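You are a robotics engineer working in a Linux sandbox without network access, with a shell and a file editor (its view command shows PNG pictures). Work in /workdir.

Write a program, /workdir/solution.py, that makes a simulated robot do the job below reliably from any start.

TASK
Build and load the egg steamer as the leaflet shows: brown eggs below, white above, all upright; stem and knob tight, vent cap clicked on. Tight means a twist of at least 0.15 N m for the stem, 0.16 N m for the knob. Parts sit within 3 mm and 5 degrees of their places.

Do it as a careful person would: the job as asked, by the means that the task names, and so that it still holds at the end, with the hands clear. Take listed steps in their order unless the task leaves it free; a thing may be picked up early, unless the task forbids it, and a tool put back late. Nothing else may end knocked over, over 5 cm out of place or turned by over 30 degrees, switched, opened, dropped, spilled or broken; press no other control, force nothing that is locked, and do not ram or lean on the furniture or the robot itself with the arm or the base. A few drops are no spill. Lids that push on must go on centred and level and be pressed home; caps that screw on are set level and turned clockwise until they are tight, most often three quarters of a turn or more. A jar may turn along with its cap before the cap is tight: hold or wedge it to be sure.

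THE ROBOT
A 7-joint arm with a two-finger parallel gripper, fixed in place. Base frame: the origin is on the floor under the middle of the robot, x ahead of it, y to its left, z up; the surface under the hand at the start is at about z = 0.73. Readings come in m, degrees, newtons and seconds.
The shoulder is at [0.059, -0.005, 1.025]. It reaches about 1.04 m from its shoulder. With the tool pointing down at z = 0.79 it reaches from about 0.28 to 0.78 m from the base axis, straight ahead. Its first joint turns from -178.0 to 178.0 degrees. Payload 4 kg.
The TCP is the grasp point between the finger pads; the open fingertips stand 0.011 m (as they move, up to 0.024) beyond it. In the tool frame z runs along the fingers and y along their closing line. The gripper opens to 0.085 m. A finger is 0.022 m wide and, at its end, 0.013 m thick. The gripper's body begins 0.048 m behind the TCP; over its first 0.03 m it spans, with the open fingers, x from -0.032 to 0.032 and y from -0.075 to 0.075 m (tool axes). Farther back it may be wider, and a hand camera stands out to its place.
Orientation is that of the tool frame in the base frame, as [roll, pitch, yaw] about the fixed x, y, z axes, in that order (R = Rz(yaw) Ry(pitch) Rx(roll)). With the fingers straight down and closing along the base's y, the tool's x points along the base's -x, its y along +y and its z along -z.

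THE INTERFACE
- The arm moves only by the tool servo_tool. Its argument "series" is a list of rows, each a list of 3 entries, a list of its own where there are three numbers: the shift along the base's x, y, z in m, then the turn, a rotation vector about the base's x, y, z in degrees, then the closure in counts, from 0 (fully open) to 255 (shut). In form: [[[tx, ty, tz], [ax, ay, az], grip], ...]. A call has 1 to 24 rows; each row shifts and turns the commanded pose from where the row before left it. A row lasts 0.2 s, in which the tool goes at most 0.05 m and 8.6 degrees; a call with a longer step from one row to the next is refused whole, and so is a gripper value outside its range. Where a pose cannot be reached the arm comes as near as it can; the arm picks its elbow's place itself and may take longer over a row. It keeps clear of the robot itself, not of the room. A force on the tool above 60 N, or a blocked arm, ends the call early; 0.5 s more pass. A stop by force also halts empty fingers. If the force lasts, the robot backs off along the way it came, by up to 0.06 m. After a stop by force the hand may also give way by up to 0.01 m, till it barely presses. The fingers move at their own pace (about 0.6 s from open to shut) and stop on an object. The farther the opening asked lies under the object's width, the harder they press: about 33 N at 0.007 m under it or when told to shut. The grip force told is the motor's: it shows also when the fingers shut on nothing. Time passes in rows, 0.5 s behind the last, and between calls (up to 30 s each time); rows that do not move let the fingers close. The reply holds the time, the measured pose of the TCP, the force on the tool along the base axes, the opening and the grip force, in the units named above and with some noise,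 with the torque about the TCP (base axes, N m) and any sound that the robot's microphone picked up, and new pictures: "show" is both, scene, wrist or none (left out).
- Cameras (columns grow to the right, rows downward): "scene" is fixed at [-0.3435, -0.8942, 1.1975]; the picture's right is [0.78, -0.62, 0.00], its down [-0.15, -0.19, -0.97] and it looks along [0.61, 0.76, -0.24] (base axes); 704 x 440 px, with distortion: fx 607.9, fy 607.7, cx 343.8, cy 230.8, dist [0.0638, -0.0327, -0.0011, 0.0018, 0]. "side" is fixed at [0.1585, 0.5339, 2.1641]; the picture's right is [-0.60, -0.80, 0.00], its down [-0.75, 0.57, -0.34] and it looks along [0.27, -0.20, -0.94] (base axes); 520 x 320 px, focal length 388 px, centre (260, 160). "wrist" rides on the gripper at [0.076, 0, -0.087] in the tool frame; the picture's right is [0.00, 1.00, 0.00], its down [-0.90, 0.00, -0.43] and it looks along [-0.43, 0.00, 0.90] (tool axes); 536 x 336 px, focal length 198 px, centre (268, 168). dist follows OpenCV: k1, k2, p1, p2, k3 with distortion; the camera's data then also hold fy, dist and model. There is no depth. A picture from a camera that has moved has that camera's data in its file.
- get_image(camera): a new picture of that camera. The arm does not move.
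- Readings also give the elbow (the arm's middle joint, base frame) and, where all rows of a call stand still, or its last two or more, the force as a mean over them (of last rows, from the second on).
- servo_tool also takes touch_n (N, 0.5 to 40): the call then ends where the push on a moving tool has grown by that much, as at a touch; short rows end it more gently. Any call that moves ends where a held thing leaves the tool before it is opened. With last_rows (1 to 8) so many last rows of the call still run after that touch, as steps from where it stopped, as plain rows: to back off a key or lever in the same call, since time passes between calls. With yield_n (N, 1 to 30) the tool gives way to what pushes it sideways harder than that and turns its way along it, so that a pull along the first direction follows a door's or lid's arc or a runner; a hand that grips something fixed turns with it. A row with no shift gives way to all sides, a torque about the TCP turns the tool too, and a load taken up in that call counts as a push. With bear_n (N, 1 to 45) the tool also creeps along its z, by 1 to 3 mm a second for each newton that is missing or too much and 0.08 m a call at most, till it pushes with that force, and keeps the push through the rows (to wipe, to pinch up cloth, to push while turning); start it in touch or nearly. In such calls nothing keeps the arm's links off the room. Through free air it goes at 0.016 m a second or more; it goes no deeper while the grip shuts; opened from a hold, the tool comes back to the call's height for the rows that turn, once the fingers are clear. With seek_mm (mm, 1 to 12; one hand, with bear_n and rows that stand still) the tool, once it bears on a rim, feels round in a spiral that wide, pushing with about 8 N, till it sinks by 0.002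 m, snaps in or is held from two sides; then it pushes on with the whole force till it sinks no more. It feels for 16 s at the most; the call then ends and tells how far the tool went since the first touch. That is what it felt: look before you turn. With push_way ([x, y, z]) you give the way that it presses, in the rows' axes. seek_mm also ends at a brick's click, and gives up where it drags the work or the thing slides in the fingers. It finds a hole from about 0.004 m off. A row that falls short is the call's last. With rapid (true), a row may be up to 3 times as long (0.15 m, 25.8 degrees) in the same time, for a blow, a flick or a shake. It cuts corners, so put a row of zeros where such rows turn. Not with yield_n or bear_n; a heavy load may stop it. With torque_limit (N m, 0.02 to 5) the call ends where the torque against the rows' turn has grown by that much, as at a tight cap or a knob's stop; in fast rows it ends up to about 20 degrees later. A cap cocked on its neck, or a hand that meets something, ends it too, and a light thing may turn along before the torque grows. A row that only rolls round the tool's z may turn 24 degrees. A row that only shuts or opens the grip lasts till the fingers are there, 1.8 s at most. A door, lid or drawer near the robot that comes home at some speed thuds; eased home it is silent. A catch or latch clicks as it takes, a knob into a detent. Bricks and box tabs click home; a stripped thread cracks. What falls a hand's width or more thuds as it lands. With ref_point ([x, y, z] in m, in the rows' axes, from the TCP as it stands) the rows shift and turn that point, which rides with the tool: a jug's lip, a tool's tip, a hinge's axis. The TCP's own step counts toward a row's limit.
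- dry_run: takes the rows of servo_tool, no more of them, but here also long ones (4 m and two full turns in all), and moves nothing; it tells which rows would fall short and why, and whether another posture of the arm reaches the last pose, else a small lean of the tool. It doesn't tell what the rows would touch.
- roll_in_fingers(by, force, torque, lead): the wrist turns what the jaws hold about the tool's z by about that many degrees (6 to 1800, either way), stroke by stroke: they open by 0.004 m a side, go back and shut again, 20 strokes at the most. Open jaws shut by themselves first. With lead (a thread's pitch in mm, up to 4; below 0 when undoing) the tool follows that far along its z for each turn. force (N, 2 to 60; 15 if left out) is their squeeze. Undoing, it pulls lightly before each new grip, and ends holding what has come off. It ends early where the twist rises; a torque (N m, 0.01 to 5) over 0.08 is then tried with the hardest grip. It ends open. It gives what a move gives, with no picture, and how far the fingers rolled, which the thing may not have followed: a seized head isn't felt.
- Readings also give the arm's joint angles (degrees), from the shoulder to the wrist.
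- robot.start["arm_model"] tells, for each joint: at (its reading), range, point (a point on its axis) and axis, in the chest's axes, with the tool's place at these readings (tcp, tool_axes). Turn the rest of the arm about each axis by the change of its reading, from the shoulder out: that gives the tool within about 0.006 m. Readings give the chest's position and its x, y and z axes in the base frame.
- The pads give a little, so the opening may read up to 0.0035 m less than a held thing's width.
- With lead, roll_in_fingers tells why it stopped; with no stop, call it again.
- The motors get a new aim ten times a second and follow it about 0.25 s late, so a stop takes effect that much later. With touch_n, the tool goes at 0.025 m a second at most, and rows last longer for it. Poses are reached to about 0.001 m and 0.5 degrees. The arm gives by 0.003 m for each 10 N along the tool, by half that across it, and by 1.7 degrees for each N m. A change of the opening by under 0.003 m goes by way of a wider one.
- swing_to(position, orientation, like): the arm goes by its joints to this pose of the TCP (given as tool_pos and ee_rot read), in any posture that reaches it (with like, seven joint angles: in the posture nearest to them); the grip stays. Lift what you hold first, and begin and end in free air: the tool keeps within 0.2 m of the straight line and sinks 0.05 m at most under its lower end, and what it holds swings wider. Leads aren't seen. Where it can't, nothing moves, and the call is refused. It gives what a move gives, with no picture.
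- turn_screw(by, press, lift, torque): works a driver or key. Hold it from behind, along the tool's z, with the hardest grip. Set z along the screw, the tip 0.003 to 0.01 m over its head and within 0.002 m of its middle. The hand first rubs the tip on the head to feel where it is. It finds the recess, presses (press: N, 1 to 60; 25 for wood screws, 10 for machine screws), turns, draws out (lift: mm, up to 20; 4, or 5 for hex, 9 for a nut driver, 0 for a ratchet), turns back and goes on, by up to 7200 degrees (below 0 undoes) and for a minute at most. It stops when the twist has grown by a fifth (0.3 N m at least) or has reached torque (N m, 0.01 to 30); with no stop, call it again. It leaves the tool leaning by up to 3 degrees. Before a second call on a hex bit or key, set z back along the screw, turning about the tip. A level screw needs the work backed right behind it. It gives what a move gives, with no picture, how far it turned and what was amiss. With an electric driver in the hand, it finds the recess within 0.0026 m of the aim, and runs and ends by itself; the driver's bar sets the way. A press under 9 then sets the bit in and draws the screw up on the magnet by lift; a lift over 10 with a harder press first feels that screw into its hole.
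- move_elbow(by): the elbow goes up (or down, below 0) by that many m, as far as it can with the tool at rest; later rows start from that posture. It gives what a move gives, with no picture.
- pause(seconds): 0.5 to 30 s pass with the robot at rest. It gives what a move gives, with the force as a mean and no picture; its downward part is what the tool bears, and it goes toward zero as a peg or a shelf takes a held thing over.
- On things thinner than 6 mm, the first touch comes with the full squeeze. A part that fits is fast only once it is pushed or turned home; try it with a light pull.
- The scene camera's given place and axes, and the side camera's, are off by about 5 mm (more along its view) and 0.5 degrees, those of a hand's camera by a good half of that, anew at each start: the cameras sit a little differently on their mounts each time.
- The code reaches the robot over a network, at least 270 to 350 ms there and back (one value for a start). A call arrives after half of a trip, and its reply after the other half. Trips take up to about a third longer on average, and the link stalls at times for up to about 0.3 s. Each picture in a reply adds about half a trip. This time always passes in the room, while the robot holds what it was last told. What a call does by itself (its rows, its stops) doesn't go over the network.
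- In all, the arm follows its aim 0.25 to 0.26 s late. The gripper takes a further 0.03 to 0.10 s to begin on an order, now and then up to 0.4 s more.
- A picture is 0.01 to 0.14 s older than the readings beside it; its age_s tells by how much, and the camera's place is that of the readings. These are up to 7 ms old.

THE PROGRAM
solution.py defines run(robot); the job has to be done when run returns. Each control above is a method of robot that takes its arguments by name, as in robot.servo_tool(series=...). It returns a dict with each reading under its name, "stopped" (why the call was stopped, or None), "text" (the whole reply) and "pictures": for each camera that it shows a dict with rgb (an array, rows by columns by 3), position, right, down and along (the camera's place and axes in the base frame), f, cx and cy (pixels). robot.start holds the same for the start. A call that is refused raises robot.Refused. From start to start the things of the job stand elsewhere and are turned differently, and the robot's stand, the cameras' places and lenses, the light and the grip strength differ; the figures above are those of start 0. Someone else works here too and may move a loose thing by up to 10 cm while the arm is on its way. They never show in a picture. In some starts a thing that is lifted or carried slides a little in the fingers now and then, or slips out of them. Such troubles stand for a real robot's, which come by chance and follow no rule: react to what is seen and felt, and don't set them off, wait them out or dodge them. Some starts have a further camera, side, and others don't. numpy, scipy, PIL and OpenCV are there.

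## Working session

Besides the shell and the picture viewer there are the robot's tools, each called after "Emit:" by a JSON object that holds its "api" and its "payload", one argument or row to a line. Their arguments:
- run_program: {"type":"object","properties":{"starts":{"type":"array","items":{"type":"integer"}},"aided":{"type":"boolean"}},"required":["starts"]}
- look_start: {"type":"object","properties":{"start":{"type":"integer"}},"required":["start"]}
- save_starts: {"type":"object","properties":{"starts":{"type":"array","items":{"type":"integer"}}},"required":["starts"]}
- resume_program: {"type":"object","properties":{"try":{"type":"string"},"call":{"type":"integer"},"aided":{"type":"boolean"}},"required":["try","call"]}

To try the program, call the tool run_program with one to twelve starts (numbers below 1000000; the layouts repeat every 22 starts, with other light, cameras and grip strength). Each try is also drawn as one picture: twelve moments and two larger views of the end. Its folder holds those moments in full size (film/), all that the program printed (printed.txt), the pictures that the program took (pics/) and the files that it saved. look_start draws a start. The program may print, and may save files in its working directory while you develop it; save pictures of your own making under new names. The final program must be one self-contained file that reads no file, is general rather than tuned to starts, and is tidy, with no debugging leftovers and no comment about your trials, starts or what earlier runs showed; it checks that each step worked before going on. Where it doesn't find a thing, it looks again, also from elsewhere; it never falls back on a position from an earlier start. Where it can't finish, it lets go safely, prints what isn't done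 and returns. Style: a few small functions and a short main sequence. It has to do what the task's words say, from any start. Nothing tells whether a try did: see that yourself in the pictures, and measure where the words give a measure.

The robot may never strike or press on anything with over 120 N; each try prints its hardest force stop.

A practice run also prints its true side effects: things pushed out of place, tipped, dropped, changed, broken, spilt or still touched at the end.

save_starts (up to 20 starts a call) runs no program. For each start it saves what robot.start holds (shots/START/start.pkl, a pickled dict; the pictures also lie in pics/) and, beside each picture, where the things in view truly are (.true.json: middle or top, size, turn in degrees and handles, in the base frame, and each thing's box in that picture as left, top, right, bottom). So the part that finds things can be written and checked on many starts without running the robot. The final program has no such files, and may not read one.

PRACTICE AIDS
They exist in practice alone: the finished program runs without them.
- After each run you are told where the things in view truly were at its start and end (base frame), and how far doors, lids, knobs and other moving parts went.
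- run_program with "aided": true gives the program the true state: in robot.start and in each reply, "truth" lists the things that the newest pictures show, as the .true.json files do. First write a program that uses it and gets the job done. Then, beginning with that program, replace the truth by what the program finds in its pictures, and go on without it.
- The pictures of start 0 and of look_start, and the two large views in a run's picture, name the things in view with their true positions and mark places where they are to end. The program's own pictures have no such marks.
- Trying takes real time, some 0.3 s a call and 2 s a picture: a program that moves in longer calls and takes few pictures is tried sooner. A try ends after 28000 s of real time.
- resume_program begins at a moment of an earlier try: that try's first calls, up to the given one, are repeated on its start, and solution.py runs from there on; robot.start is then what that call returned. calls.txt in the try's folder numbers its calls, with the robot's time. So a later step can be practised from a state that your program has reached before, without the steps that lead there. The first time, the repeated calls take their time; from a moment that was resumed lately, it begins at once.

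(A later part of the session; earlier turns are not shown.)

```bash
cd /workdir && cat src/job.py | head -430
```

```text
# ---------------------------------------------------------------- handling

CEILING = 0.185   # over the table: nothing that stands on it reaches this high
HOLDER = 0.02     # the height of the egg holder
EGG_TOP = 0.065   # the height of an egg in it
LIFT = 0.06       # the upright part of every approach
SLANT = 55        # degrees between the fingers and a part up to which it can be set on
SPARE = 0.016     # how much wider than a thing the fingers open


def limit(cost):
    """Leaves small costs as they are and makes those over 1 prohibitive."""
    return cost + 100 * max(cost - 1, 0)


def adopt(things, measured):
    for thing, new in zip(things, measured):
        thing.pos, thing.axes = new.pos, new.axes
    return True


class Cell:
    """The arm, what it holds and what is known of the table."""

    def __init__(self, robot):
        self.arm, self.camera = Arm(robot), Camera()
        self.things, self.built, self.overview = [], [], []
        self.held = self.in_hand = self.source = None
        self.bumps = []   # the closing lines with which the fingers have just met something

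    def loose(self, kind):
        return [thing for thing in self.things if thing.kind is kind and thing not in self.built]

    def besides(self, things):
        return [other for other in self.things if other not in things and other is not self.held]

    def base(self):
        """The uppermost large part of the steamer."""
        return [thing for thing in self.built if thing.kind in LARGE][-1]

    def stack(self):
        return Thing(STACK, self.base().pos, np.eye(3))

    def in_steamer(self, thing):
        return np.linalg.norm((thing.pos - self.base().pos)[:2]) < 0.1

    def group(self, thing):
        """The thing and those that move with it."""
        return [thing] + [other for other in self.built if other is not thing and thing in self.built]

    def note_hold(self, thing):
        self.in_hand = Thing(thing.kind, (thing.pos - self.arm.pos) @ self.arm.axes, self.arm.axes.T @ thing.axes)

    def carried(self):
        """The held thing where the hand now has it."""
        arm, thing = self.arm, self.held
        if arm.reply["finger_force"] < 3:
            raise Trouble(f"the {thing.kind.name} has left the fingers")
        thing.pos, thing.axes = arm.pos + arm.axes @ self.in_hand.pos, arm.axes @ self.in_hand.axes
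        return thing

    def picture(self):
        arm = self.arm
        picture = arm.robot.get_image(camera="wrist")["pictures"]["wrist"]
        return View(picture, self.camera, [arm.pos + piece @ arm.axes.T for piece in finger_pieces(arm.width)])

    # ---- free travel

    def cruise(self, load=None):
        """The height of the TCP at which the hand and its load, or the load to come, clear everything."""
        floor = max([self.camera.table] + [thing.pos[2] for thing in self.besides([]) if thing.kind is DOME])
        load = load or self.held
        return floor + CEILING + (load.kind.grip[1] + 0.04 if load else 0.025)

    def raised(self, pos, axes, load=None):
        """The place at cruising height behind the tool."""
        return pos + axes[:, 2] * min((self.cruise(load) - pos[2]) / axes[2, 2], 0)

    def travel(self, pos, axes):
        """Up, across and down along the tool's axis to a pose in free air."""
        arm = self.arm
        start, end = (self.raised(arm.pos, arm.axes), arm.axes), (self.raised(pos, axes), axes)
        arm.move(route((arm.pos, arm.axes), start) + route(start, end))
        if arm.astray(end[0]):
            arm.swing(*end)
        arm.go(pos, axes)

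    def carry_egg(self, pos, axes):
        """Takes the held egg to a pose in free air, no higher than the things in its way require."""
        arm, things = self.arm, self.besides([]) + [self.stack()]
        body = np.vstack([hand_points(self.held.kind.grip[0] + SPARE), self.in_hand.place(EGG[::7])])
        poses, heights = route((arm.pos, arm.axes), (pos, axes)), []
        for place, way in poses:
            points = place + body @ way.T
            lift = max(self.camera.table + EGG_TOP + 0.02 - points[:, 2].min(), 0)
            while any(thing.gap(points + lift * UP).min() < 0.02 for thing in things):
                lift += 0.005
            heights.append(place[2] + lift)
        rows = np.arange(len(poses))
        heights = (heights - 0.012 * np.maximum(abs(rows[:, None] - rows) - 1, 0)).max(1)   # climb in good time
        poses = [(np.append(place[:2], height), way) for (place, way), height in zip(poses, heights)]
        arm.move(route((arm.pos, arm.axes), poses[0]) + poses[1:])
        if arm.astray(poses[-1][0]):
            self.travel(pos, axes)
        arm.go(pos, axes)

    def withdraw(self):
        self.arm.go(self.arm.pos + LIFT * UP, within=0.02)

    def look(self, target, heading, side):
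        """A picture with the target to one side, the camera turned by `heading` from outward."""
        height, poses = max(self.cruise(), target[2] + 0.12), []
        for tilt in range(0, 45, 10):
            axes = hand_axes(azimuth(target) + heading, tilt, azimuth(target))
            ray, pos = axes @ [-0.1, side, 1.0], target - axes @ CAMERA
            poses.append((pos + ray * (height - pos[2]) / ray[2], axes, tilt / 200))
        pos, axes, _ = min(poses, key=lambda pose: strain(*pose[:2]) + pose[2])
        self.travel(pos, axes)
        return self.picture().past([self.carried()] if self.held else [])

    # ---- finding things

    def find(self, kind, views, known, least, middle=(0.2, 0.0), extent=0.9):
        """Loose things of this kind besides the known ones: on the table or, for eggs, on the upper rack."""
        heights, found = [self.camera.table + (0.026 if kind in EGGS else 0)], []
        if kind in EGGS:
            heights += [seats(rack)[0][2] for rack in self.built if rack.kind is RACK][1:]
        for height in heights:
            model = Thing(kind, np.append(middle, height), np.eye(3))
            found += [things[0] for things in search([model], views, known + found, extent, least)]
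        return found

    def missing(self):
        """The kinds of the things that are not yet known, once for each such thing."""
        known = [thing.kind for thing in self.things]
        return [kind for kind in LARGE + SMALL for _ in range(kind.count - known.count(kind))]

    def stock_up(self, views):
        for kind in dict.fromkeys(self.missing()):
            self.things += self.find(kind, views, self.besides([]), kind.seen)[:self.missing().count(kind)]

    def hunt(self):
        """Looks over the work area, from one place after another, until every thing is known."""
        angles = [azimuth(thing.pos) for thing in self.things] or [-45.0, 45.0]
        angles, self.overview = np.linspace(min(angles) - 5, max(angles) + 5, 5), []
        for radius, height, tilt in ((0.5, 0.35, 25), (0.42, 0.26, 8), (0.64, 0.33, 25)):
            angles = angles[::-1]
            for angle in angles:
                self.travel(radius * level(angle) + [*SHOULDER[:2], self.camera.table + height], hand_axes(angle, tilt))
                self.overview.append(self.picture())
            self.stock_up(self.overview)
            if not self.missing():
                return
        raise Trouble("not found: " + ", ".join(kind.name for kind in self.missing()))

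    def survey(self):
        """Finds the table's colour and height, the camera's true mount and all the parts."""
        arm, camera, views, self.things = self.arm, self.camera, [], []
        arm.go(np.append(arm.pos[:2], max(arm.pos[2], 1.06)))
        for angle in np.arange(75.0, -76.0, -30.0):
            arm.swing(0.45 * level(angle) + [*SHOULDER[:2], 1.15], hand_axes(angle, 27))
            views.append(self.picture())
        racks = self.find(RACK, views, [], RACK.seen / 2)
        if not racks:
            raise Trouble("no rack in sight")
        rack = min(racks[:2], key=lambda thing: np.hypot(*thing.pos[:2]))
        views += [self.look(rack.pos, *place) for place in ((-90, -0.4), (-90, 0.4), (0, 0), (90, -0.4), (90, 0.4))]
        quality, (rack,) = fit([rack], views, [0.01, 0.01, 0.01, 0, 0, 5], (), (8, 5, 3, 2, 1.5, 1.5), camera)
        if quality < 0.7:
            raise Trouble("the camera could not be checked against a rack")
        around = [sample(view.rgb, view.project(rack.place(lathe((0.1, 0))))) for view in views[-5:]]
        camera.table, camera.table_colour = rack.pos[2], np.median(np.vstack(around), 0)
        for view in views:
            view.sort_colours()
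        self.stock_up(views)
        self.hunt()
        self.overview += views
        self.built = self.loose(PAN)

    def measure(self, things, views, loose, lenience=1.0):
        """Fits the things, as one body, near where they were; tells whether they were seen there."""
        quality, fitted = fit(things, views, loose, self.besides(things))
        return quality > lenience * min(thing.kind.seen for thing in things) and adopt(things, fitted)

    def refit(self, things, views):
        """Fits the first of the things by itself, the pan from several turns, and moves the others along."""
        first, loose = things[0], [0.001, 0.001, 0, 0, 0, 3]
        fits = [fit(moved([first], 0, spin(turn * UP)), views, loose, self.besides([first]))
                for turn in ((0, -5, 5, -10, 10) if first.kind is PAN else (0,))]
        quality, (best,) = max(fits, key=lambda result: result[0])
        if quality > 0.65 * first.kind.seen:
            adopt(things, moved(things, best.pos - first.pos, best.axes @ first.axes.T))

    def update(self, thing, views):
        """Finds the thing where it was or else nearby; tells whether it was seen."""
        group = self.group(thing)
        if self.measure(group, views, looseness(thing.kind)):
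            return True
        known, least = self.besides(group), min(part.kind.seen for part in group)
        if thing in self.built:
            found = search(group, views, known, 0.15, least)
        else:
            found = [[other] for other in self.find(thing.kind, views, known, least, thing.pos[:2], 0.15)]
        return bool(found) and adopt(group, found[0])

    def locate(self, thing):
        """Finds the thing and its neighbours anew from close by; returns the views."""
        sides, views = (0.9, -0.9) if self.held and self.held.kind in (RACK, DOME) else (0.4, -0.4), []
        for heading in (0, 70, -70):
            views += [self.look(thing.centre(), heading, side) for side in sides]
            if self.update(thing, views):
                for other in self.besides(self.built + [thing]):
                    if other.gap(thing.pos) < 0.15 and all(view.shows(other) for view in views):
                        self.update(other, views)
                return views
        if thing not in self.built:
            self.things.remove(thing)
        raise Trouble(f"the {thing.kind.name} is not to be seen")

    def tell_ends(self, thing):
        """Looks at a lying part from both ends to learn which of them is its foot."""
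        heading = wrap(bearing(thing.axes[:, 2]) + 90 - azimuth(thing.pos), 180)
        views = [self.look(thing.centre(), heading, side) for side in (0.8, -0.8)]
        self.update(thing, views)
        other = Thing(thing.kind, 2 * thing.centre() - thing.pos, thing.axes * [1, -1, -1])
        light = [sum(sample(view.rgb, view.project(way.place(way.kind.mark * UP[None]))).sum() for view in views)
                 for way in (thing, other)]
        if light[1] < light[0]:
            adopt([thing], [other])
        return views

    def confirm(self, thing, views):
        """A last look before the hand goes down: at how the held thing sits, and whether this one has stayed."""
        view, group, before = self.picture(), self.group(thing), thing.pos
        if self.held:
            self.check_hold(view)
            view = view.past([self.carried()])
        seen = self.measure(group, [view], looseness(thing.kind, 0.002, 1), 0.75)
        if not seen or np.linalg.norm(thing.pos - before) > 0.004:
            raise Trouble(f"the {thing.kind.name} is not where it was")
        self.measure(group, views + [view], looseness(thing.kind, 0.003, 4))
        if thing.kind in LARGE and len(group) > 1:
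            self.measure([thing], views + [view], looseness(thing.kind, 0.001, 1), 0.65)

    def check_hold(self, view):
        """Measures how the thing now sits between the fingers, in which it may have slid or, an egg, turned."""
        arm, best = self.arm, 0.4
        thing = seen = self.carried()
        loose, reaches = [0.002, 0.0005, 0.002, 2, 3, 1], (12, 8, 5, 3, 2, 1.5)
        for slide in box((0, 0.007, -0.007), (0,), (0, 0.007, -0.007, 0.014)):
            guess = moved([thing], arm.axes @ slide, np.eye(3))
            quality, (fitted,) = fit(guess, [view], loose, reaches=reaches, frame=arm.axes)
            if quality > best:
                best, seen = quality + 0.1, believed(fitted, thing.axes[:, 2], 5)
            best = max(best, 0.5)
        if thing.kind in EGGS or np.linalg.norm(view.project(seen.centre()) - view.project(thing.centre())) > 3:
            self.note_hold(seen)

    # ---- picking and placing

    def awkward(self, load, pos, axes, obstacles):
        """The cost of a low pose: the arm's strain on the way up from it and how near the hand comes to things."""
        hand = pos + hand_points(load.kind.grip[0] + SPARE) @ axes.T
        gap = min([thing.gap(hand).min() for thing in obstacles] + [1.0])
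        reach = max(strain(p, axes) for p in (pos, pos + LIFT * UP, self.raised(pos + LIFT * UP, axes, load)))
        return limit(reach) + limit(max(0.016 - gap, 0) ** 2 / 0.012**2)

    def obstacles(self, thing, pos):
        """What the hand must keep clear of with the thing at `pos`; what lies right under that does not count."""
        return [other for other in self.besides([thing]) if other.gap(pos) < 0.2
                and (other.kind in EGGS or np.linalg.norm((other.pos - pos)[:2]) > 0.01)]

    def clutter(self, thing, pos, axes, views):
        """The cost of a grasp for those of the hand's lowest points that no view shows to lie in free air."""
        width, _, floor = thing.kind.grip
        hand = pos + hand_points(width + SPARE) @ axes.T
        cost = 5 * blocked(views, "low", hand[np.argsort(hand[:, 2])[:200]])
        if thing.pos[2] + floor < self.camera.table + HOLDER:
            tips = pos + footprint(width + SPARE) @ axes.T
            cost += 15 * (blocked(views, "flat", tips) - blocked(views, "low", tips))
        return cost

    def plan_grasp(self, thing, views):
        """The way of the hand that suits the arm, the neighbours and whatever else is seen to stand there."""
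        axis, outside, plans = thing.axes[:, 2], not self.in_steamer(thing), []
        obstacles = self.obstacles(thing, thing.pos) + ([self.stack()] if outside else [])
        for heading in bearing(axis) + np.arange(0.0, 360.0, 10.0):
            for tilt in range(-40, 41, 10):
                axes = hand_axes(heading, tilt)
                pos = grasp_point(thing, axes)
                slant = between(axes[:, 2], -axis)
                cost = (tilt / 60) ** 2 + (slant / 60) ** 2 + 40 * (axes[:, 1] @ axis) ** 2
                cost += 10 * (slant > SLANT and thing.kind not in EGGS)
                cost += 2 * sum(abs(axes[:, 1] @ line) > 0.85 for line in self.bumps)
                plans.append((cost + self.awkward(thing, pos, axes, obstacles), pos, axes))
        if outside:
            plans = [(cost + self.clutter(thing, pos, axes, self.overview + views), pos, axes)
                     for cost, pos, axes in sorted(plans, key=lambda plan: plan[0])[:80]]
        cost, _, axes = min(plans, key=lambda plan: plan[0])
        if cost > 40:
            raise Trouble(f"there is no room to take the {thing.kind.name}")
        return axes

    def reach(self, thing, axes, views):
        """Brings the open fingers round the thing; less deep where they keep meeting something."""
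        arm = self.arm
        arm.fingers(thing.kind.grip[0] + SPARE)
        self.travel(grasp_point(thing, axes) + LIFT * UP, axes)
        self.confirm(thing, views)
        pos = grasp_point(thing, arm.axes) + 0.006 * (len(self.bumps) > 1) * UP
        touched = arm.feel(pos + 0.003 * UP, 5)
        if not touched:
            arm.settle(pos)
        if touched or arm.force() > 2.5:
            self.bumps.append(arm.axes[:, 1])
            raise Trouble(f"the hand met something at the {thing.kind.name}")
        self.bumps = []

    def clasp(self, kind, squeeze=0.008):
        arm = self.arm
        arm.fingers(kind.grip[0] - (0.0045 if kind in EGGS else squeeze))
        if arm.reply["finger_force"] < 5 or abs(arm.width - kind.grip[0]) > 0.004:
            raise Trouble(f"the fingers did not get the {kind.name}")

    def fetch(self, kind):
        """Takes a loose thing of this kind into the hand, unless one is there already."""
        if self.held:
            return self.carried()
        if not self.loose(kind):
            self.hunt()
        arm, thing = self.arm, min(self.loose(kind), key=lambda thing: np.hypot(*thing.pos[:2]) - (thing.tilt() > 15))
        views = self.locate(thing)
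        if kind not in EGGS and thing.tilt() > 45:
            views += self.tell_ends(thing)
        self.reach(thing, self.plan_grasp(thing, views), views)
        self.clasp(kind)
        self.held, self.source = thing, (arm.pos, arm.axes)
        self.note_hold(believed(thing, UP, 5 if self.in_steamer(thing) else 8))
        self.in_hand.pos -= self.in_hand.place(kind.grip[1] * UP) * [0, 1, 0]
        arm.go(arm.pos + LIFT * UP)
        if kind not in EGGS and between(arm.axes[:, 2], -self.carried().axes[:, 2]) > SLANT:
            self.put_back(-90 * np.sign(wrap(bearing(arm.axes[:, 0]) - azimuth(arm.pos))))
            raise Trouble(f"the {kind.name} had to be turned for a better grip")
        return self.carried()

    def upright(self, yaw, part=1.0):
        """Axes of the hand that stand the held thing upright, or a part of the way, and turn it to `yaw`."""
        thing = self.carried()
        lean = spin(part * turn_onto(thing.axes[:, 2], UP))
        return spin((yaw - bearing((lean @ thing.axes)[:, 0])) * UP) @ lean @ self.arm.axes

    def plan_place(self, seats, yaws, parts=(1.0,)):
        """The best of the seats for the held thing, the way of the hand there and how much of its tilt that undoes."""
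        thing, plans = self.carried(), []
        steepest = 43 if thing.kind in EGGS else SLANT
        for index, seat in enumerate(seats):
            obstacles = self.obstacles(thing, seat)
            for part in parts:
                for yaw in yaws:
                    axes, left = self.upright(yaw, part), (1 - part) * thing.tilt()
                    cost = (left > 0) + left / 20 + max(between(axes[:, 2], -UP) - steepest, 0)
                    cost += np.linalg.norm(turn_of(axes @ self.arm.axes.T)) / 1000
                    if thing.kind is WHITE:   # it is hard to see against the floor
                        cost += 0.5 * max(axes[:, 0] @ level(azimuth(seat)), 0)
                    cost += self.awkward(thing, seat - axes @ self.in_hand.pos, axes, obstacles)
                    plans.append((cost, index, axes, part))
        cost, *plan = min(plans, key=lambda plan: plan[0], default=[np.inf])
        if cost > 40:
            raise Trouble(f"there is no room to set the {thing.kind.name} down")
        return plan

    def release(self):
        self.arm.fingers(self.carried().kind.grip[0] + SPARE)
        self.held = None

    def recover(self):
        """Gets the hand clear after a step has failed, and looks for what has fallen from it."""
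        arm, fallen = self.arm, None
        if self.held and arm.reply["finger_force"] < 3:
            fallen, self.held = self.held, None
        if not self.held:
            arm.fingers(min(arm.width + 0.01, 0.085))
        if arm.pos[2] < self.cruise() - 0.02:
            self.withdraw()
        if fallen:
            fallen.pos = np.append(arm.pos[:2], self.camera.table - 0.03)
            self.locate(fallen)

    def put_back(self, turn=0.0):
        """Sets the held thing down where it came from."""
        pos, axes = self.source
        self.travel(pos + LIFT * UP, spin(turn * UP) @ axes)
        self.arm.feel(pos - 0.01 * UP, 3, 0.002)
        self.release()
        self.withdraw()

    def stand_clear(self):
        """Leaves the hand empty and above everything."""
        if self.held:
            self.put_back()
        self.recover()
        self.arm.go(self.raised(self.arm.pos, self.arm.axes), within=0.03)


# ---------------------------------------------------------------- the steps of the leaflet

def skew(cell, rack):
    """How far the rack is turned from having its holes toward the pan's handles as the leaflet shows."""
    return wrap(bearing(rack.axes[:, 0]) - bearing(cell.built[0].axes[:, 0]), RACK.period)


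def misturn(cell, rack):
    """The turn that lines the rack up with the pan, allowing for how far tightening will drag it along."""
    drag = 1.9 if any(thing.kind is STEM for thing in cell.built) else 0.4
    return drag - skew(cell, rack)


def set_on(cell, kind, top, seat):
    """Lowers a part over the steamer's middle from the height `top` to the height `seat` over its base part."""
    arm, base, pan = cell.arm, cell.base(), cell.built[0]
    views = cell.locate(base)
    thing = cell.fetch(kind)
    yaws = bearing(pan.axes[:, 0]) + np.arange(0.0, 360.0, kind.period or 15)
    _, axes, _ = cell.plan_place([base.place(seat * UP)], yaws)
    spot = base.place((top + 0.03) * UP) - axes @ cell.in_hand.pos
    if kind in (RACK, DOME):
        spot = cell.raised(spot, axes)
        beside = [spot + side * (spot[2] + 0.09 - base.pos[2]) * axes[:, 1] for side in (0.7, -0.7)]
```

```bash
cd /workdir && sed -n 430,670p src/job.py
```

```text
        beside = [spot + side * (spot[2] + 0.09 - base.pos[2]) * axes[:, 1] for side in (0.7, -0.7)]
        spot = min(beside, key=lambda pos: limit(strain(pos, axes)) + np.linalg.norm(pos - arm.pos))
    cell.travel(spot, axes)
    cell.confirm(base, views)
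    axes = cell.upright(bearing(cell.carried().axes[:, 0]) + (misturn(cell, thing) if kind is RACK else 0))
    if kind in (RACK, DOME):
        arm.go(np.append((base.pos - axes @ cell.in_hand.pos)[:2], spot[2]), axes)
    arm.go(base.place((top + 0.006) * UP) - axes @ cell.in_hand.pos, axes)
    arm.settle(base.place((top + 0.003) * UP), cell.in_hand.pos)
    lower(cell, base.pos[2] + seat)
    cell.release()
    thing.axes = spin(bearing(thing.axes[:, 0]) * UP)
    cell.built.append(thing)
    try:
        verify(cell, base, seat, 0.005)
    except Trouble:
        cell.built.remove(thing)
        raise


def lower(cell, height):
    """Lowers the held part and pushes it lightly down to this height; where it is caught, feels round for its seat."""
    arm = cell.arm

    def above():
        return cell.carried().pos[2] - height

    for allowed, push in ((0, {}), (0.002, {}), (0.0025, dict(seek_mm=3)), (0.0035, None)):
        if not arm.feel(arm.pos - (above() + 0.012) * UP, 3, 0.0015):
            break
        if 0 < allowed < abs(above()):
            cell.check_hold(cell.picture())
        if abs(above()) < allowed:
            return
        if push is not None:
            arm.stay(3, bear_n=8, push_way=[0, 0, -1], **push)
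            arm.move([(arm.pos + 0.003 * UP, arm.axes)])
    caught_by_thread = cell.held.kind in (STEM, KNOB) and arm.feel(arm.pos + 0.012 * UP, 2.5, 0.0006)
    if not (caught_by_thread and arm.feel(arm.pos - 0.02 * UP, 3, 0.001)):
        raise Trouble(f"the {cell.held.kind.name} did not come to rest in its place")


def inspect(cell):
    """Measures the steamer from all round; returns the views."""
    base = cell.base()
    views = [cell.look(base.centre(), heading, side) for heading in (-60, 60) for side in (0.5, -0.5)]
    if not cell.update(base, views):
        raise Trouble("the steamer is not to be seen")
    split = cell.built.index(base)
    for things in (cell.built[:split], cell.built[split:]):
        cell.refit(things, views)
    return views


def verify(cell, base, height, within):
    """Withdraws the hand and checks that the part set on last is seen at this height over `base`."""
    part = cell.built[-1]
    part.pos = base.place(height * UP)
    cell.withdraw()
    seen = cell.measure([part], inspect(cell), looseness(part.kind, 0.002, 3), 0.65)
    if not seen or abs(part.pos[2] - base.pos[2] - height) > within:
        raise Trouble(f"the {part.kind.name} is not in its place")


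def align(cell):
    """Turns the rack that was set on last until it is in line with the pan."""
    arm, rack = cell.arm, cell.base()
    for allowed in (1.0, 1.0, 1.3, 1.6, 2.0):
        views = inspect(cell)
        turn = misturn(cell, rack)
        if abs(turn) < allowed:
            return
        cell.reach(rack, hand_axes(azimuth(rack.pos)), views)
        cell.clasp(RACK)
        arm.go(arm.pos, spin(turn * UP) @ arm.axes)
        rack.axes = spin(turn * UP) @ rack.axes
        arm.fingers(RACK.grip[0] + SPARE)
        cell.withdraw()
    raise Trouble("the rack does not stay in line with the pan")


def centre(cell):
    """Shifts the dome until it stands in the middle of the pan."""
    arm, pan, dome = cell.arm, cell.built[0], cell.base()
    for allowed in (0.0018, 0.0018, 0.002, 0.0022, 0.0025):
        views = inspect(cell)
        if np.linalg.norm((dome.pos - pan.pos)[:2]) < allowed:
            return
        cell.reach(dome, hand_axes(azimuth(dome.pos)), views)
        cell.clasp(DOME)
        arm.settle(np.append(pan.pos[:2], arm.pos[2] + 0.004))
        arm.feel(arm.pos - 0.015 * UP, 3, 0.001)
        arm.fingers(DOME.grip[0] + SPARE)
        cell.withdraw()
    raise Trouble("the dome does not stay in the middle of the pan")


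def tighten(cell, torque):
    """Runs the part that was set on last down its thread, then twists it tight while pressing the pan down."""
    arm, part = cell.arm, cell.built[-1]
    cell.reach(part, hand_axes(azimuth(part.pos)), cell.locate(cell.base()))
    for _ in range(5):
        if arm.read(arm.robot.roll_in_fingers(by=1800, force=15, torque=0.08, lead=1.25)):
            cell.clasp(part.kind, 0.012)
            arm.stay(3, bear_n=9)
            twist = [(arm.pos, spin(-angle * UP) @ arm.axes) for angle in range(1, 25)]
            stopped = arm.follow(twist, torque_limit=torque)
            arm.fingers(part.kind.grip[0] + SPARE)
            if stopped and "torque" in stopped:
                break
            torque = max(torque - 0.02, 0.19)
    else:
        raise Trouble(f"the {part.kind.name} did not get tight")
    verify(cell, cell.base(), 0.022, 0.003)
    if abs(skew(cell, cell.base())) > 5:
        raise Trouble("the rack has turned out of line with the pan")


def seats(rack):
    return [rack.place(hole + 0.0138 * UP) for hole in HOLES]


def seat_egg(cell, kind):
    """Sets an egg into a free hole of the upper rack so far, as upright as the hand can."""
    arm, rack = cell.arm, cell.base()
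    views = cell.locate(rack)
    egg = cell.fetch(kind)
    free = [k for k, seat in enumerate(seats(rack)) if all(other.gap(seat) > 0.01 for other in cell.besides([]))]
    parts = (1.0, 0.9, 0.8, 0.7, 0.6, 0.5, 0.4) if egg.tilt() > 15 else (1.0,)
    index, axes, part = cell.plan_place([seats(rack)[k] for k in free], np.arange(0.0, 360.0, 15.0), parts)
    cell.carry_egg(seats(rack)[free[index]] + LIFT * UP - axes @ cell.in_hand.pos, axes)
    cell.confirm(rack, views)
    if part == 1.0:
        axes = cell.upright(bearing(cell.carried().axes[:, 0]))
    lean = axes @ cell.in_hand.axes[:, 2]
    seat = seats(rack)[free[index]] + 0.0046 * lean[2] * lean * [1, 1, 0]
    arm.go(seat + 0.02 * UP - axes @ cell.in_hand.pos, axes)
    if not arm.feel(seat + 0.005 * UP - arm.axes @ cell.in_hand.pos, 3, 0.002):
        arm.settle(seat + 0.003 * UP, cell.in_hand.pos)
    if not arm.feel(arm.pos - 0.012 * UP, 2, 0.0006) or np.linalg.norm(cell.carried().pos - seat) > 0.007:
        cell.check_hold(cell.picture())
        raise Trouble(f"the {kind.name} did not come to rest in its hole")
    arm.stay(10, bear_n=6, push_way=[0, 0, -1], yield_n=1)   # the hole centres the egg
    cell.release()
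    if part == 1.0:
        cell.built.append(egg)
    cell.withdraw()


def load_eggs(cell, kind):
    """Fills the upper rack so far with eggs, and sets those anew that do not stand upright in their holes."""
    def eggs():
        return [thing for thing in cell.built if thing.kind is kind]

    for allowed in (4.5, 4.5, 4.5, 5.0, 5.5, 6.0):
        for _ in range(8):
            if len(eggs()) < kind.count:
                attempt(cell, seat_egg, kind)
        views = inspect(cell)
        for egg in eggs():
            seen = cell.measure([egg], views, looseness(kind, 0.003))
            offset = min(np.linalg.norm(egg.pos - seat) for seat in seats(cell.base()))
            if not seen or egg.tilt() > allowed or offset > 0.003:
                cell.built.remove(egg)
        if len(eggs()) == kind.count:
            return
    raise Trouble(f"the {kind.name}s do not all stand upright")


def press_cap(cell):
    """Presses the cap home with the shut fingertips; if it is not heard to snap, tries it with a light pull."""
    arm, cap = cell.arm, cell.built[-1]
    axes, top = hand_axes(azimuth(cap.pos)), cap.place((0.015 + fingertip(0.0)) * UP)
    cell.travel(top + 0.03 * UP, axes)
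    arm.fingers(0.0)
    arm.settle(top + 0.004 * UP)
    if not arm.feel(top - 0.022 * UP, 18, 0.0012) or abs(arm.pos[2] - top[2]) > 0.005:
        raise Trouble("the vent cap is not on the dome")
    cell.withdraw()
    if "snap" not in arm.heard:
        cell.reach(cap, axes, [])
        cell.clasp(CAP)
        start, before = arm.pos, arm.force()
        arm.feel(start + 0.003 * UP, 8, 0.0005)
        pull = before - arm.force()
        arm.feel(start - 0.002 * UP, 5, 0.0005)
        arm.fingers(CAP.grip[0] + SPARE)
        cell.withdraw()
        if pull < 1.2:
            raise Trouble("the vent cap has not clicked on")


STEPS = [
    ("finding the parts", Cell.survey),
    ("lower rack", set_on, RACK, 0.054, 0.02),
    ("lining up the lower rack", align),
    ("stem", set_on, STEM, 0.034, 0.026),
    ("tightening the stem", tighten, 0.24),
    ("brown eggs", load_eggs, BROWN),
    ("upper rack", set_on, RACK, 0.1, 0.067),
    ("lining up the upper rack", align),
    ("knob", set_on, KNOB, 0.033, 0.029),
    ("tightening the knob", tighten, 0.21),
    ("white eggs", load_eggs, WHITE),
    ("dome", set_on, DOME, 0.049, -0.065),
    ("centring the dome", centre),
    ("vent cap", set_on, CAP, 0.16, 0.1535),
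    ("pressing the vent cap home", press_cap),
    ("checking the dome", centre),
]


def attempt(cell, step, *details):
    """Does a step; where it fails, gets the hand clear and tries again."""
    for failures in range(5):
        try:
            if failures:
                cell.recover()
            return step(cell, *details)
        except (Trouble, cell.arm.robot.Refused) as trouble:
            print(f"Setback: {trouble}")
    raise Defeat


def run(robot):
    cell, todo = Cell(robot), list(STEPS)
    with suppress(Defeat):
        while todo:
            attempt(cell, *todo[0][1:])
            todo.pop(0)
    if todo:
        print("Not done:", ", ".join(step[0] for step in todo))
    with suppress(Defeat):
        attempt(cell, Cell.stand_clear)
```

```bash
cd /workdir && cat src/arm.py src/shapes.py
```

```text
"""Builds and loads the egg steamer, guided by the hand camera and by touch.

The steps of the leaflet are listed in STEPS, at the end. Lengths are in m, angles in degrees, forces in N.
"""
from contextlib import suppress
from copy import copy
from dataclasses import dataclass
from functools import lru_cache

import cv2
import numpy as np
from scipy.spatial.transform import Rotation

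UP = np.array([0.0, 0.0, 1.0])
SHOULDER = np.array([0.06, 0.0, 1.025])
UPPER_ARM, FOREARM, HAND = 0.42, 0.314, 0.3095
CAMERA = np.array([0.076, 0.0, -0.087])   # in the tool's frame


class Trouble(Exception):
    """A step did not work."""


class Defeat(Exception):
    """A step has failed too often."""


def wrap(angle, period=360):
    return (angle + period / 2) % period - period / 2


def unit(v):
    return v / np.maximum(np.linalg.norm(v, axis=-1, keepdims=True), 1e-12)


def level(angle):
    """The level unit vector with this bearing."""
    a = np.radians(angle)
    return np.stack([np.cos(a), np.sin(a), np.zeros_like(a)], -1)


def bearing(v):
    return np.degrees(np.arctan2(v[..., 1], v[..., 0]))


def azimuth(p):
    """The bearing of a place from the shoulder."""
    return bearing(p - SHOULDER)


def between(a, b):
    """The angle between two directions."""
    return np.degrees(np.arctan2(np.linalg.norm(np.cross(a, b), axis=-1), (a * b).sum(-1)))


def spin(vector):
    """The matrix of a rotation vector."""
    return Rotation.from_rotvec(vector, degrees=True).as_matrix()


def turn_of(axes):
    """The rotation vector of a matrix."""
    return Rotation.from_matrix(axes).as_rotvec(degrees=True)


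def turn_onto(a, b):
    """The shortest rotation vector that takes one direction onto another."""
    return unit(np.cross(a, b)) * between(a, b)


def hand_axes(heading, tilt=0.0, toward=None):
    """Fingers down with the camera toward `heading`, then tilted to point toward `toward`."""
    toward = heading if toward is None else toward
    return spin(tilt * level(toward - 90.0)) @ spin(heading * UP) @ np.diag([1.0, -1.0, -1.0])


# ---------------------------------------------------------------- the arm

def joints(pos, axes):
    """The wrist's distance and the joint angles of the plain elbow-up posture."""
    wrist = pos - HAND * axes[:, 2] - SHOULDER
    far = np.linalg.norm(wrist)
    span = np.clip(far, 0.15, UPPER_ARM + FOREARM - 1e-6)
    rise = np.degrees(np.arccos((UPPER_ARM**2 + span**2 - FOREARM**2) / (2 * UPPER_ARM * span)))
    shoulder = between(wrist, UP) - rise
    elbow = np.degrees(np.arccos((span**2 - UPPER_ARM**2 - FOREARM**2) / (2 * UPPER_ARM * FOREARM)))
    hinge = level(bearing(wrist) + 90.0)
    forearm = spin((shoulder + elbow) * hinge) @ UP
    bend = unit(np.cross(forearm, axes[:, 2]))
    roll = np.degrees(np.arctan2(np.cross(hinge, bend) @ forearm, hinge @ bend))
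    twist = np.degrees(np.arctan2(bend @ axes[:, 0], -bend @ axes[:, 1]))
    return far, np.array([bearing(wrist), shoulder, 0.0, elbow, roll, between(forearm, axes[:, 2]), twist])


def strain(pos, axes):
    """0 for an easy pose, 1 or more for one at the limits of the arm."""
    far, q = joints(pos, axes)
    over = [(far - 0.68) / 0.045, (0.33 - far) / 0.07, (40 - q[5]) / 25, (q[5] - 95) / 18,
            (abs(q[4]) - 40) / 50, (abs(q[6]) - 110) / 55]
    return float((np.maximum(over, 0) ** 2).sum())


def route(start, end):
    """Poses that ease from one pose to another round the robot, never through the wrist's stop."""
    ends = []
    for pos, axes in (start, end):
        own = spin(-azimuth(pos) * UP) @ axes
        lean = turn_onto(-UP, own[:, 2])
        ends.append([np.hypot(*(pos - SHOULDER)[:2]), azimuth(pos), pos[2], bearing(spin(-lean) @ own[:, 0]), *lean])
    a, b = np.array(ends)
    length = np.linalg.norm((b - a)[:3] * [1, np.radians(max(a[0], b[0])), 1])
    turn = abs(b[1] - a[1] + b[3] - a[3]) + np.linalg.norm((b - a)[4:]) + abs(b[1] - a[1]) * 0.6
    count = int(max(length / 0.03, turn / 5.3)) + 1
    share = np.linspace(0, 1, count + 1)[1:, None]
    return [(c[0] * level(c[1]) + [*SHOULDER[:2], c[2]], spin(c[1] * UP) @ spin(c[4:]) @ hand_axes(c[3]))
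            for c in a + (b - a) * share**2 * (3 - 2 * share)]


class Arm:
    """Checked moves of the tool, and its latest readings."""

    def __init__(self, robot):
        self.robot, self.grip, self.heard = robot, 0, ""
        self.read(robot.start)

    def read(self, reply):
        self.reply, self.width = reply, reply["width"]
        self.pos = np.array(reply["tool_pos"])
        self.axes = Rotation.from_euler("xyz", reply["ee_rot"], degrees=True).as_matrix()
        self.heard += "".join(line for line in reply["text"].splitlines() if line.startswith("heard"))
        return reply["stopped"]

    def follow(self, poses, **options):
        """Runs through the poses; returns why the arm stopped early, if it did."""
        steps = [[(p - q).tolist(), turn_of(a @ b.T).tolist(), self.grip]
                 for (p, a), (q, b) in zip(poses, [(self.pos, self.axes)] + poses)]
        for first in range(0, len(steps), 24):
            stopped = self.read(self.robot.servo_tool(series=steps[first:first + 24], **options))
            if stopped:
                return stopped

    def move(self, poses):
        if self.follow(poses):
            raise Trouble(f"the arm was stopped ({self.reply['stopped']})")

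    def stay(self, rows, **options):
        self.follow([(self.pos, self.axes)] * rows, **options)

    def go(self, pos, axes=None, within=0.006):
        axes = self.axes if axes is None else axes
        for _ in range(3):
            self.move(route((self.pos, self.axes), (pos, axes)))
            if np.linalg.norm(self.pos - pos) < within and np.linalg.norm(turn_of(self.axes @ axes.T)) < 2:
                return
        raise Trouble("the arm did not reach a pose")

    def astray(self, pos):
        """Whether the arm has fallen short of this place or wound itself out of the plain posture."""
        return abs(self.reply["joint angles"][2]) > 40 or np.linalg.norm(self.pos - pos) > 0.03

    def swing(self, pos, axes):
        self.read(self.robot.swing_to(position=pos.tolist(), like=joints(pos, axes)[1].tolist(),
                                      orientation=Rotation.from_matrix(axes).as_euler("xyz", degrees=True).tolist()))

    def fingers(self, width):
        self.grip = int(np.clip((0.0853 - width) / 0.000334, 0, 255))
        self.stay(1)

    def settle(self, target, point=np.zeros(3)):
        """Brings a point that rides with the tool closely onto the target."""
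        for gain, within in zip((1.0, 0.8) + (0.6,) * 6, np.linspace(0.0004, 0.0008, 8)):
            miss = target - self.pos - self.axes @ point
            if np.linalg.norm(miss * [1, 1, 0.4]) < within:
                return
            self.move(route((self.pos, self.axes), (self.pos + gain * miss, self.axes)))

    def feel(self, pos, touch, step=0.004):
        """Goes straight toward `pos`; tells whether a touch ended that."""
        count = int(np.linalg.norm(pos - self.pos) / step) + 1
        return bool(self.follow([(p, self.axes) for p in np.linspace(self.pos, pos, count + 1)[1:]], touch_n=touch))

    def force(self):
        """The mean upward force on the tool at rest."""
        self.stay(8)
        return self.reply["mean force"][2]


# ---------------------------------------------------------------- the parts and the hand

def lathe(*profile, at=(0, 0, 0)):
    """Points on a round body, from the (radius, height) pairs of its profile."""
    ring = level(np.arange(0, 360, 7.5))
    return np.vstack([radius * ring + height * UP + at for radius, height in profile])


def box(xs, ys, zs):
    return np.array([[x, y, z] for x in xs for y in ys for z in zs])


@dataclass(eq=False)
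class Kind:
    """A kind of part. Heights are over its foot; an egg's are over its widest ring."""
    name: str
    colour: str
    count: int
    patch: tuple        # radius and height of the patch of that colour
    bodies: list        # the convex pieces whose outline is seen
    bulk: list          # what the hand must keep clear of: radius, bottom, top, rounding
    grip: tuple = ()    # width, height of the grasp, lowest height of the fingertips
    holes: list = ()
    extras: list = ()   # pieces that hide things but whose outline is not sought
    period: int = 0     # the turn after which it looks the same, if it isn't round
    mark: float = 0.002  # the height of a dark spot on its axis: a bore or a stud
    seen: float = 0.5   # the least share of its outline that must fit for it to count as seen


HOLES = [0.054 * level(angle) + 0.003 * UP for angle in (45.0, 135.0, 225.0, 315.0)]
EGG = lathe(*[(np.cos(a) * (0.0214 - 0.0018 * np.sin(a)), 0.0023 + 0.028 * np.sin(a))
              for a in np.radians(np.linspace(-90, 90, 25))])
HANDLES = [box((side * 0.098, side * 0.1215), (-0.0244, 0.0244), (0.021, 0.026)) for side in (1, -1)]
PAN = Kind("pan", "steel", 1, (0.1, 0.03), [lathe((0.08, 0), (0.0999, 0.0342))] + HANDLES,
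           [(0.012, 0, 0.054, 0)], period=180, seen=0.33)
RACK = Kind("rack", "yellow", 2, (0.084, 0.003), [lathe((0.084, 0.003))], [(0.013, 0, 0.022, 0)],
            (0.026, 0.015, 0.005), [lathe((0.0184, 0), at=hole) for hole in HOLES], period=90)
STEM = Kind("stem", "black", 1, (0.011, 0.022), [lathe((0.0105, 0.001), (0.0105, 0.045))],
            [(0.011, 0, 0.045, 0), (0.004, 0, 0.078, 0)], (0.022, 0.031, 0.008),
            extras=[lathe((0.003, 0.045), (0.003, 0.078))], mark=0.06)
KNOB = Kind("knob", "red", 1, (0.014, 0.011), [lathe((0.0137, 0.001), (0.0137, 0.0195))],
            [(0.014, 0, 0.021, 0)], (0.028, 0.013, 0.004))
CAP = Kind("vent cap", "green", 1, (0.015, 0.008), [lathe((0.0151, 0.001), (0.0151, 0.0135))],
           [(0.015, 0, 0.015, 0)], (0.03, 0.01, 0.003))
DOME = Kind("dome", "black", 1, (0.015, 0.142), [lathe((0.0156, 0.13), (0.0156, 0.152))],
            [(0.093, -0.1, 0.13, 0.04), (0.016, 0, 0.16, 0)], (0.0314, 0.144, 0.132),
            extras=[lathe((0.093, 0), (0.093, 0.09), (0.06, 0.125), (0.0156, 0.152))])
BROWN, WHITE = EGGS = [Kind(f"{colour} egg", colour, 4, (0.0215, 0.002), [EGG], [(0.022, -0.026, 0.031, 0.021)],
                            (0.0426, 0, -0.0105)) for colour in ("brown", "white")]
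STACK = Kind("a rack's plate with all under it", "yellow", 0, (), [], [(0.084, -0.09, 0.003, 0)])
LARGE, SMALL = (RACK, PAN, DOME), (STEM, KNOB, CAP, BROWN, WHITE)


@dataclass(eq=False)
class Thing:
    kind: Kind
    pos: np.ndarray
    axes: np.ndarray

    def place(self, points):
        return self.pos + points @ self.axes.T

    def centre(self):
        return self.place(self.kind.bodies[0].mean(0))

    def tilt(self):
        return between(self.axes[:, 2], UP)

    def gap(self, points):
        """How far the points are from this thing."""
        own = (points - self.pos) @ self.axes
        out, height = np.hypot(own[..., 0], own[..., 1]), own[..., 2]
        gaps = [np.hypot(np.maximum(out - radius + rounding, 0),
                         np.maximum(abs(height - (top + bottom) / 2) - (top - bottom) / 2 + rounding, 0)) - rounding
                for radius, bottom, top, rounding in self.kind.bulk]
        if self.kind is PAN:
            gaps.append(np.hypot(np.maximum(abs(out - 0.097) - 0.003, 0), np.maximum(height - 0.035, 0)))
            gaps.append(np.linalg.norm(np.maximum(abs(abs(own) - [0.11, 0, 0]) - [0.012, 0.025, 0.028], 0), axis=-1))
        return np.min(gaps, 0)


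def moved(things, shift, turn):
    """Copies of the things, turned as one body about the first one's origin and shifted."""
    pivot = things[0].pos
    return [Thing(thing.kind, pivot + shift + turn @ (thing.pos - pivot), turn @ thing.axes) for thing in things]


def believed(thing, axis, error):
    """The measured thing, turned toward the axis it should have where it is off by less than the camera's `error`."""
    turn = turn_onto(thing.axes[:, 2], axis)
    back = spin(turn * max(1 - (np.linalg.norm(turn) / error) ** 2, 0))
    return Thing(thing.kind, thing.centre() + back @ (thing.pos - thing.centre()), back @ thing.axes)


def fingertip(width):
    """How far the fingertips stand beyond the TCP at this opening."""
    return np.sqrt(0.057**2 - (width / 2 - 0.0052) ** 2) - 0.0325


def finger_pieces(width):
    """The fingers and the palm as convex pieces in the tool's frame."""
    tip, half = fingertip(width), width / 2
    pieces = [box((-0.032, 0.032), (-0.045, 0.045), (-0.057, -0.078))]
    for side in (1, -1):
        pad = box((-0.011, 0.011), (side * half, side * (half + 0.013)), (tip, tip - 0.038))
        knuckle = box((-0.014, 0.014), (side * half, side * (half + 0.03)), (tip - 0.047,))
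        root = box((-0.02, 0.02), (side * 0.01, side * (0.06 + width / 5.5)), (-0.06,))
        pieces += [pad, np.vstack([pad[1::2], knuckle, root])]
    return pieces


@lru_cache(None)
def hand_points(width):
    """Points all over the gripper, its camera and the wrist, in the tool's frame."""
    pieces = finger_pieces(width) + [box((0.03, 0.095), (-0.045, 0.045), (-0.078, -0.115)),
                                     box((-0.04, 0.04), (-0.04, 0.04), (-0.09, -0.2))]
    points = np.vstack([(a + (b - a) * part) for piece in pieces for a in piece for b in piece for part in (0.25, 0.5)])
    return points[np.unique((points / 0.008).round(), axis=0, return_index=True)[1]]


def footprint(width):
    """Points over and closely round the fingertips, in the tool's frame."""
    out = width / 2 + np.linspace(0, 0.017, 5)
    return box(np.linspace(-0.015, 0.015, 7), np.append(out, -out), (fingertip(width),))


def grasp_point(thing, axes):
    """Where the TCP goes so that the pads hold the thing and their tips stay over what it stands on."""
    width, height, floor = thing.kind.grip
    if thing.tilt() > 45 and thing.kind not in EGGS:
        floor = height - width / 2 + 0.002
    slant = np.radians(min(max(between(axes[:, 2], -UP), between(axes[:, 2], -thing.axes[:, 2])), 40))
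    depth = min(0.015, (height - floor - 0.011 * np.sin(slant)) / np.cos(slant))
    return thing.place(height * UP) - axes[:, 2] * (fingertip(width) - depth)
```

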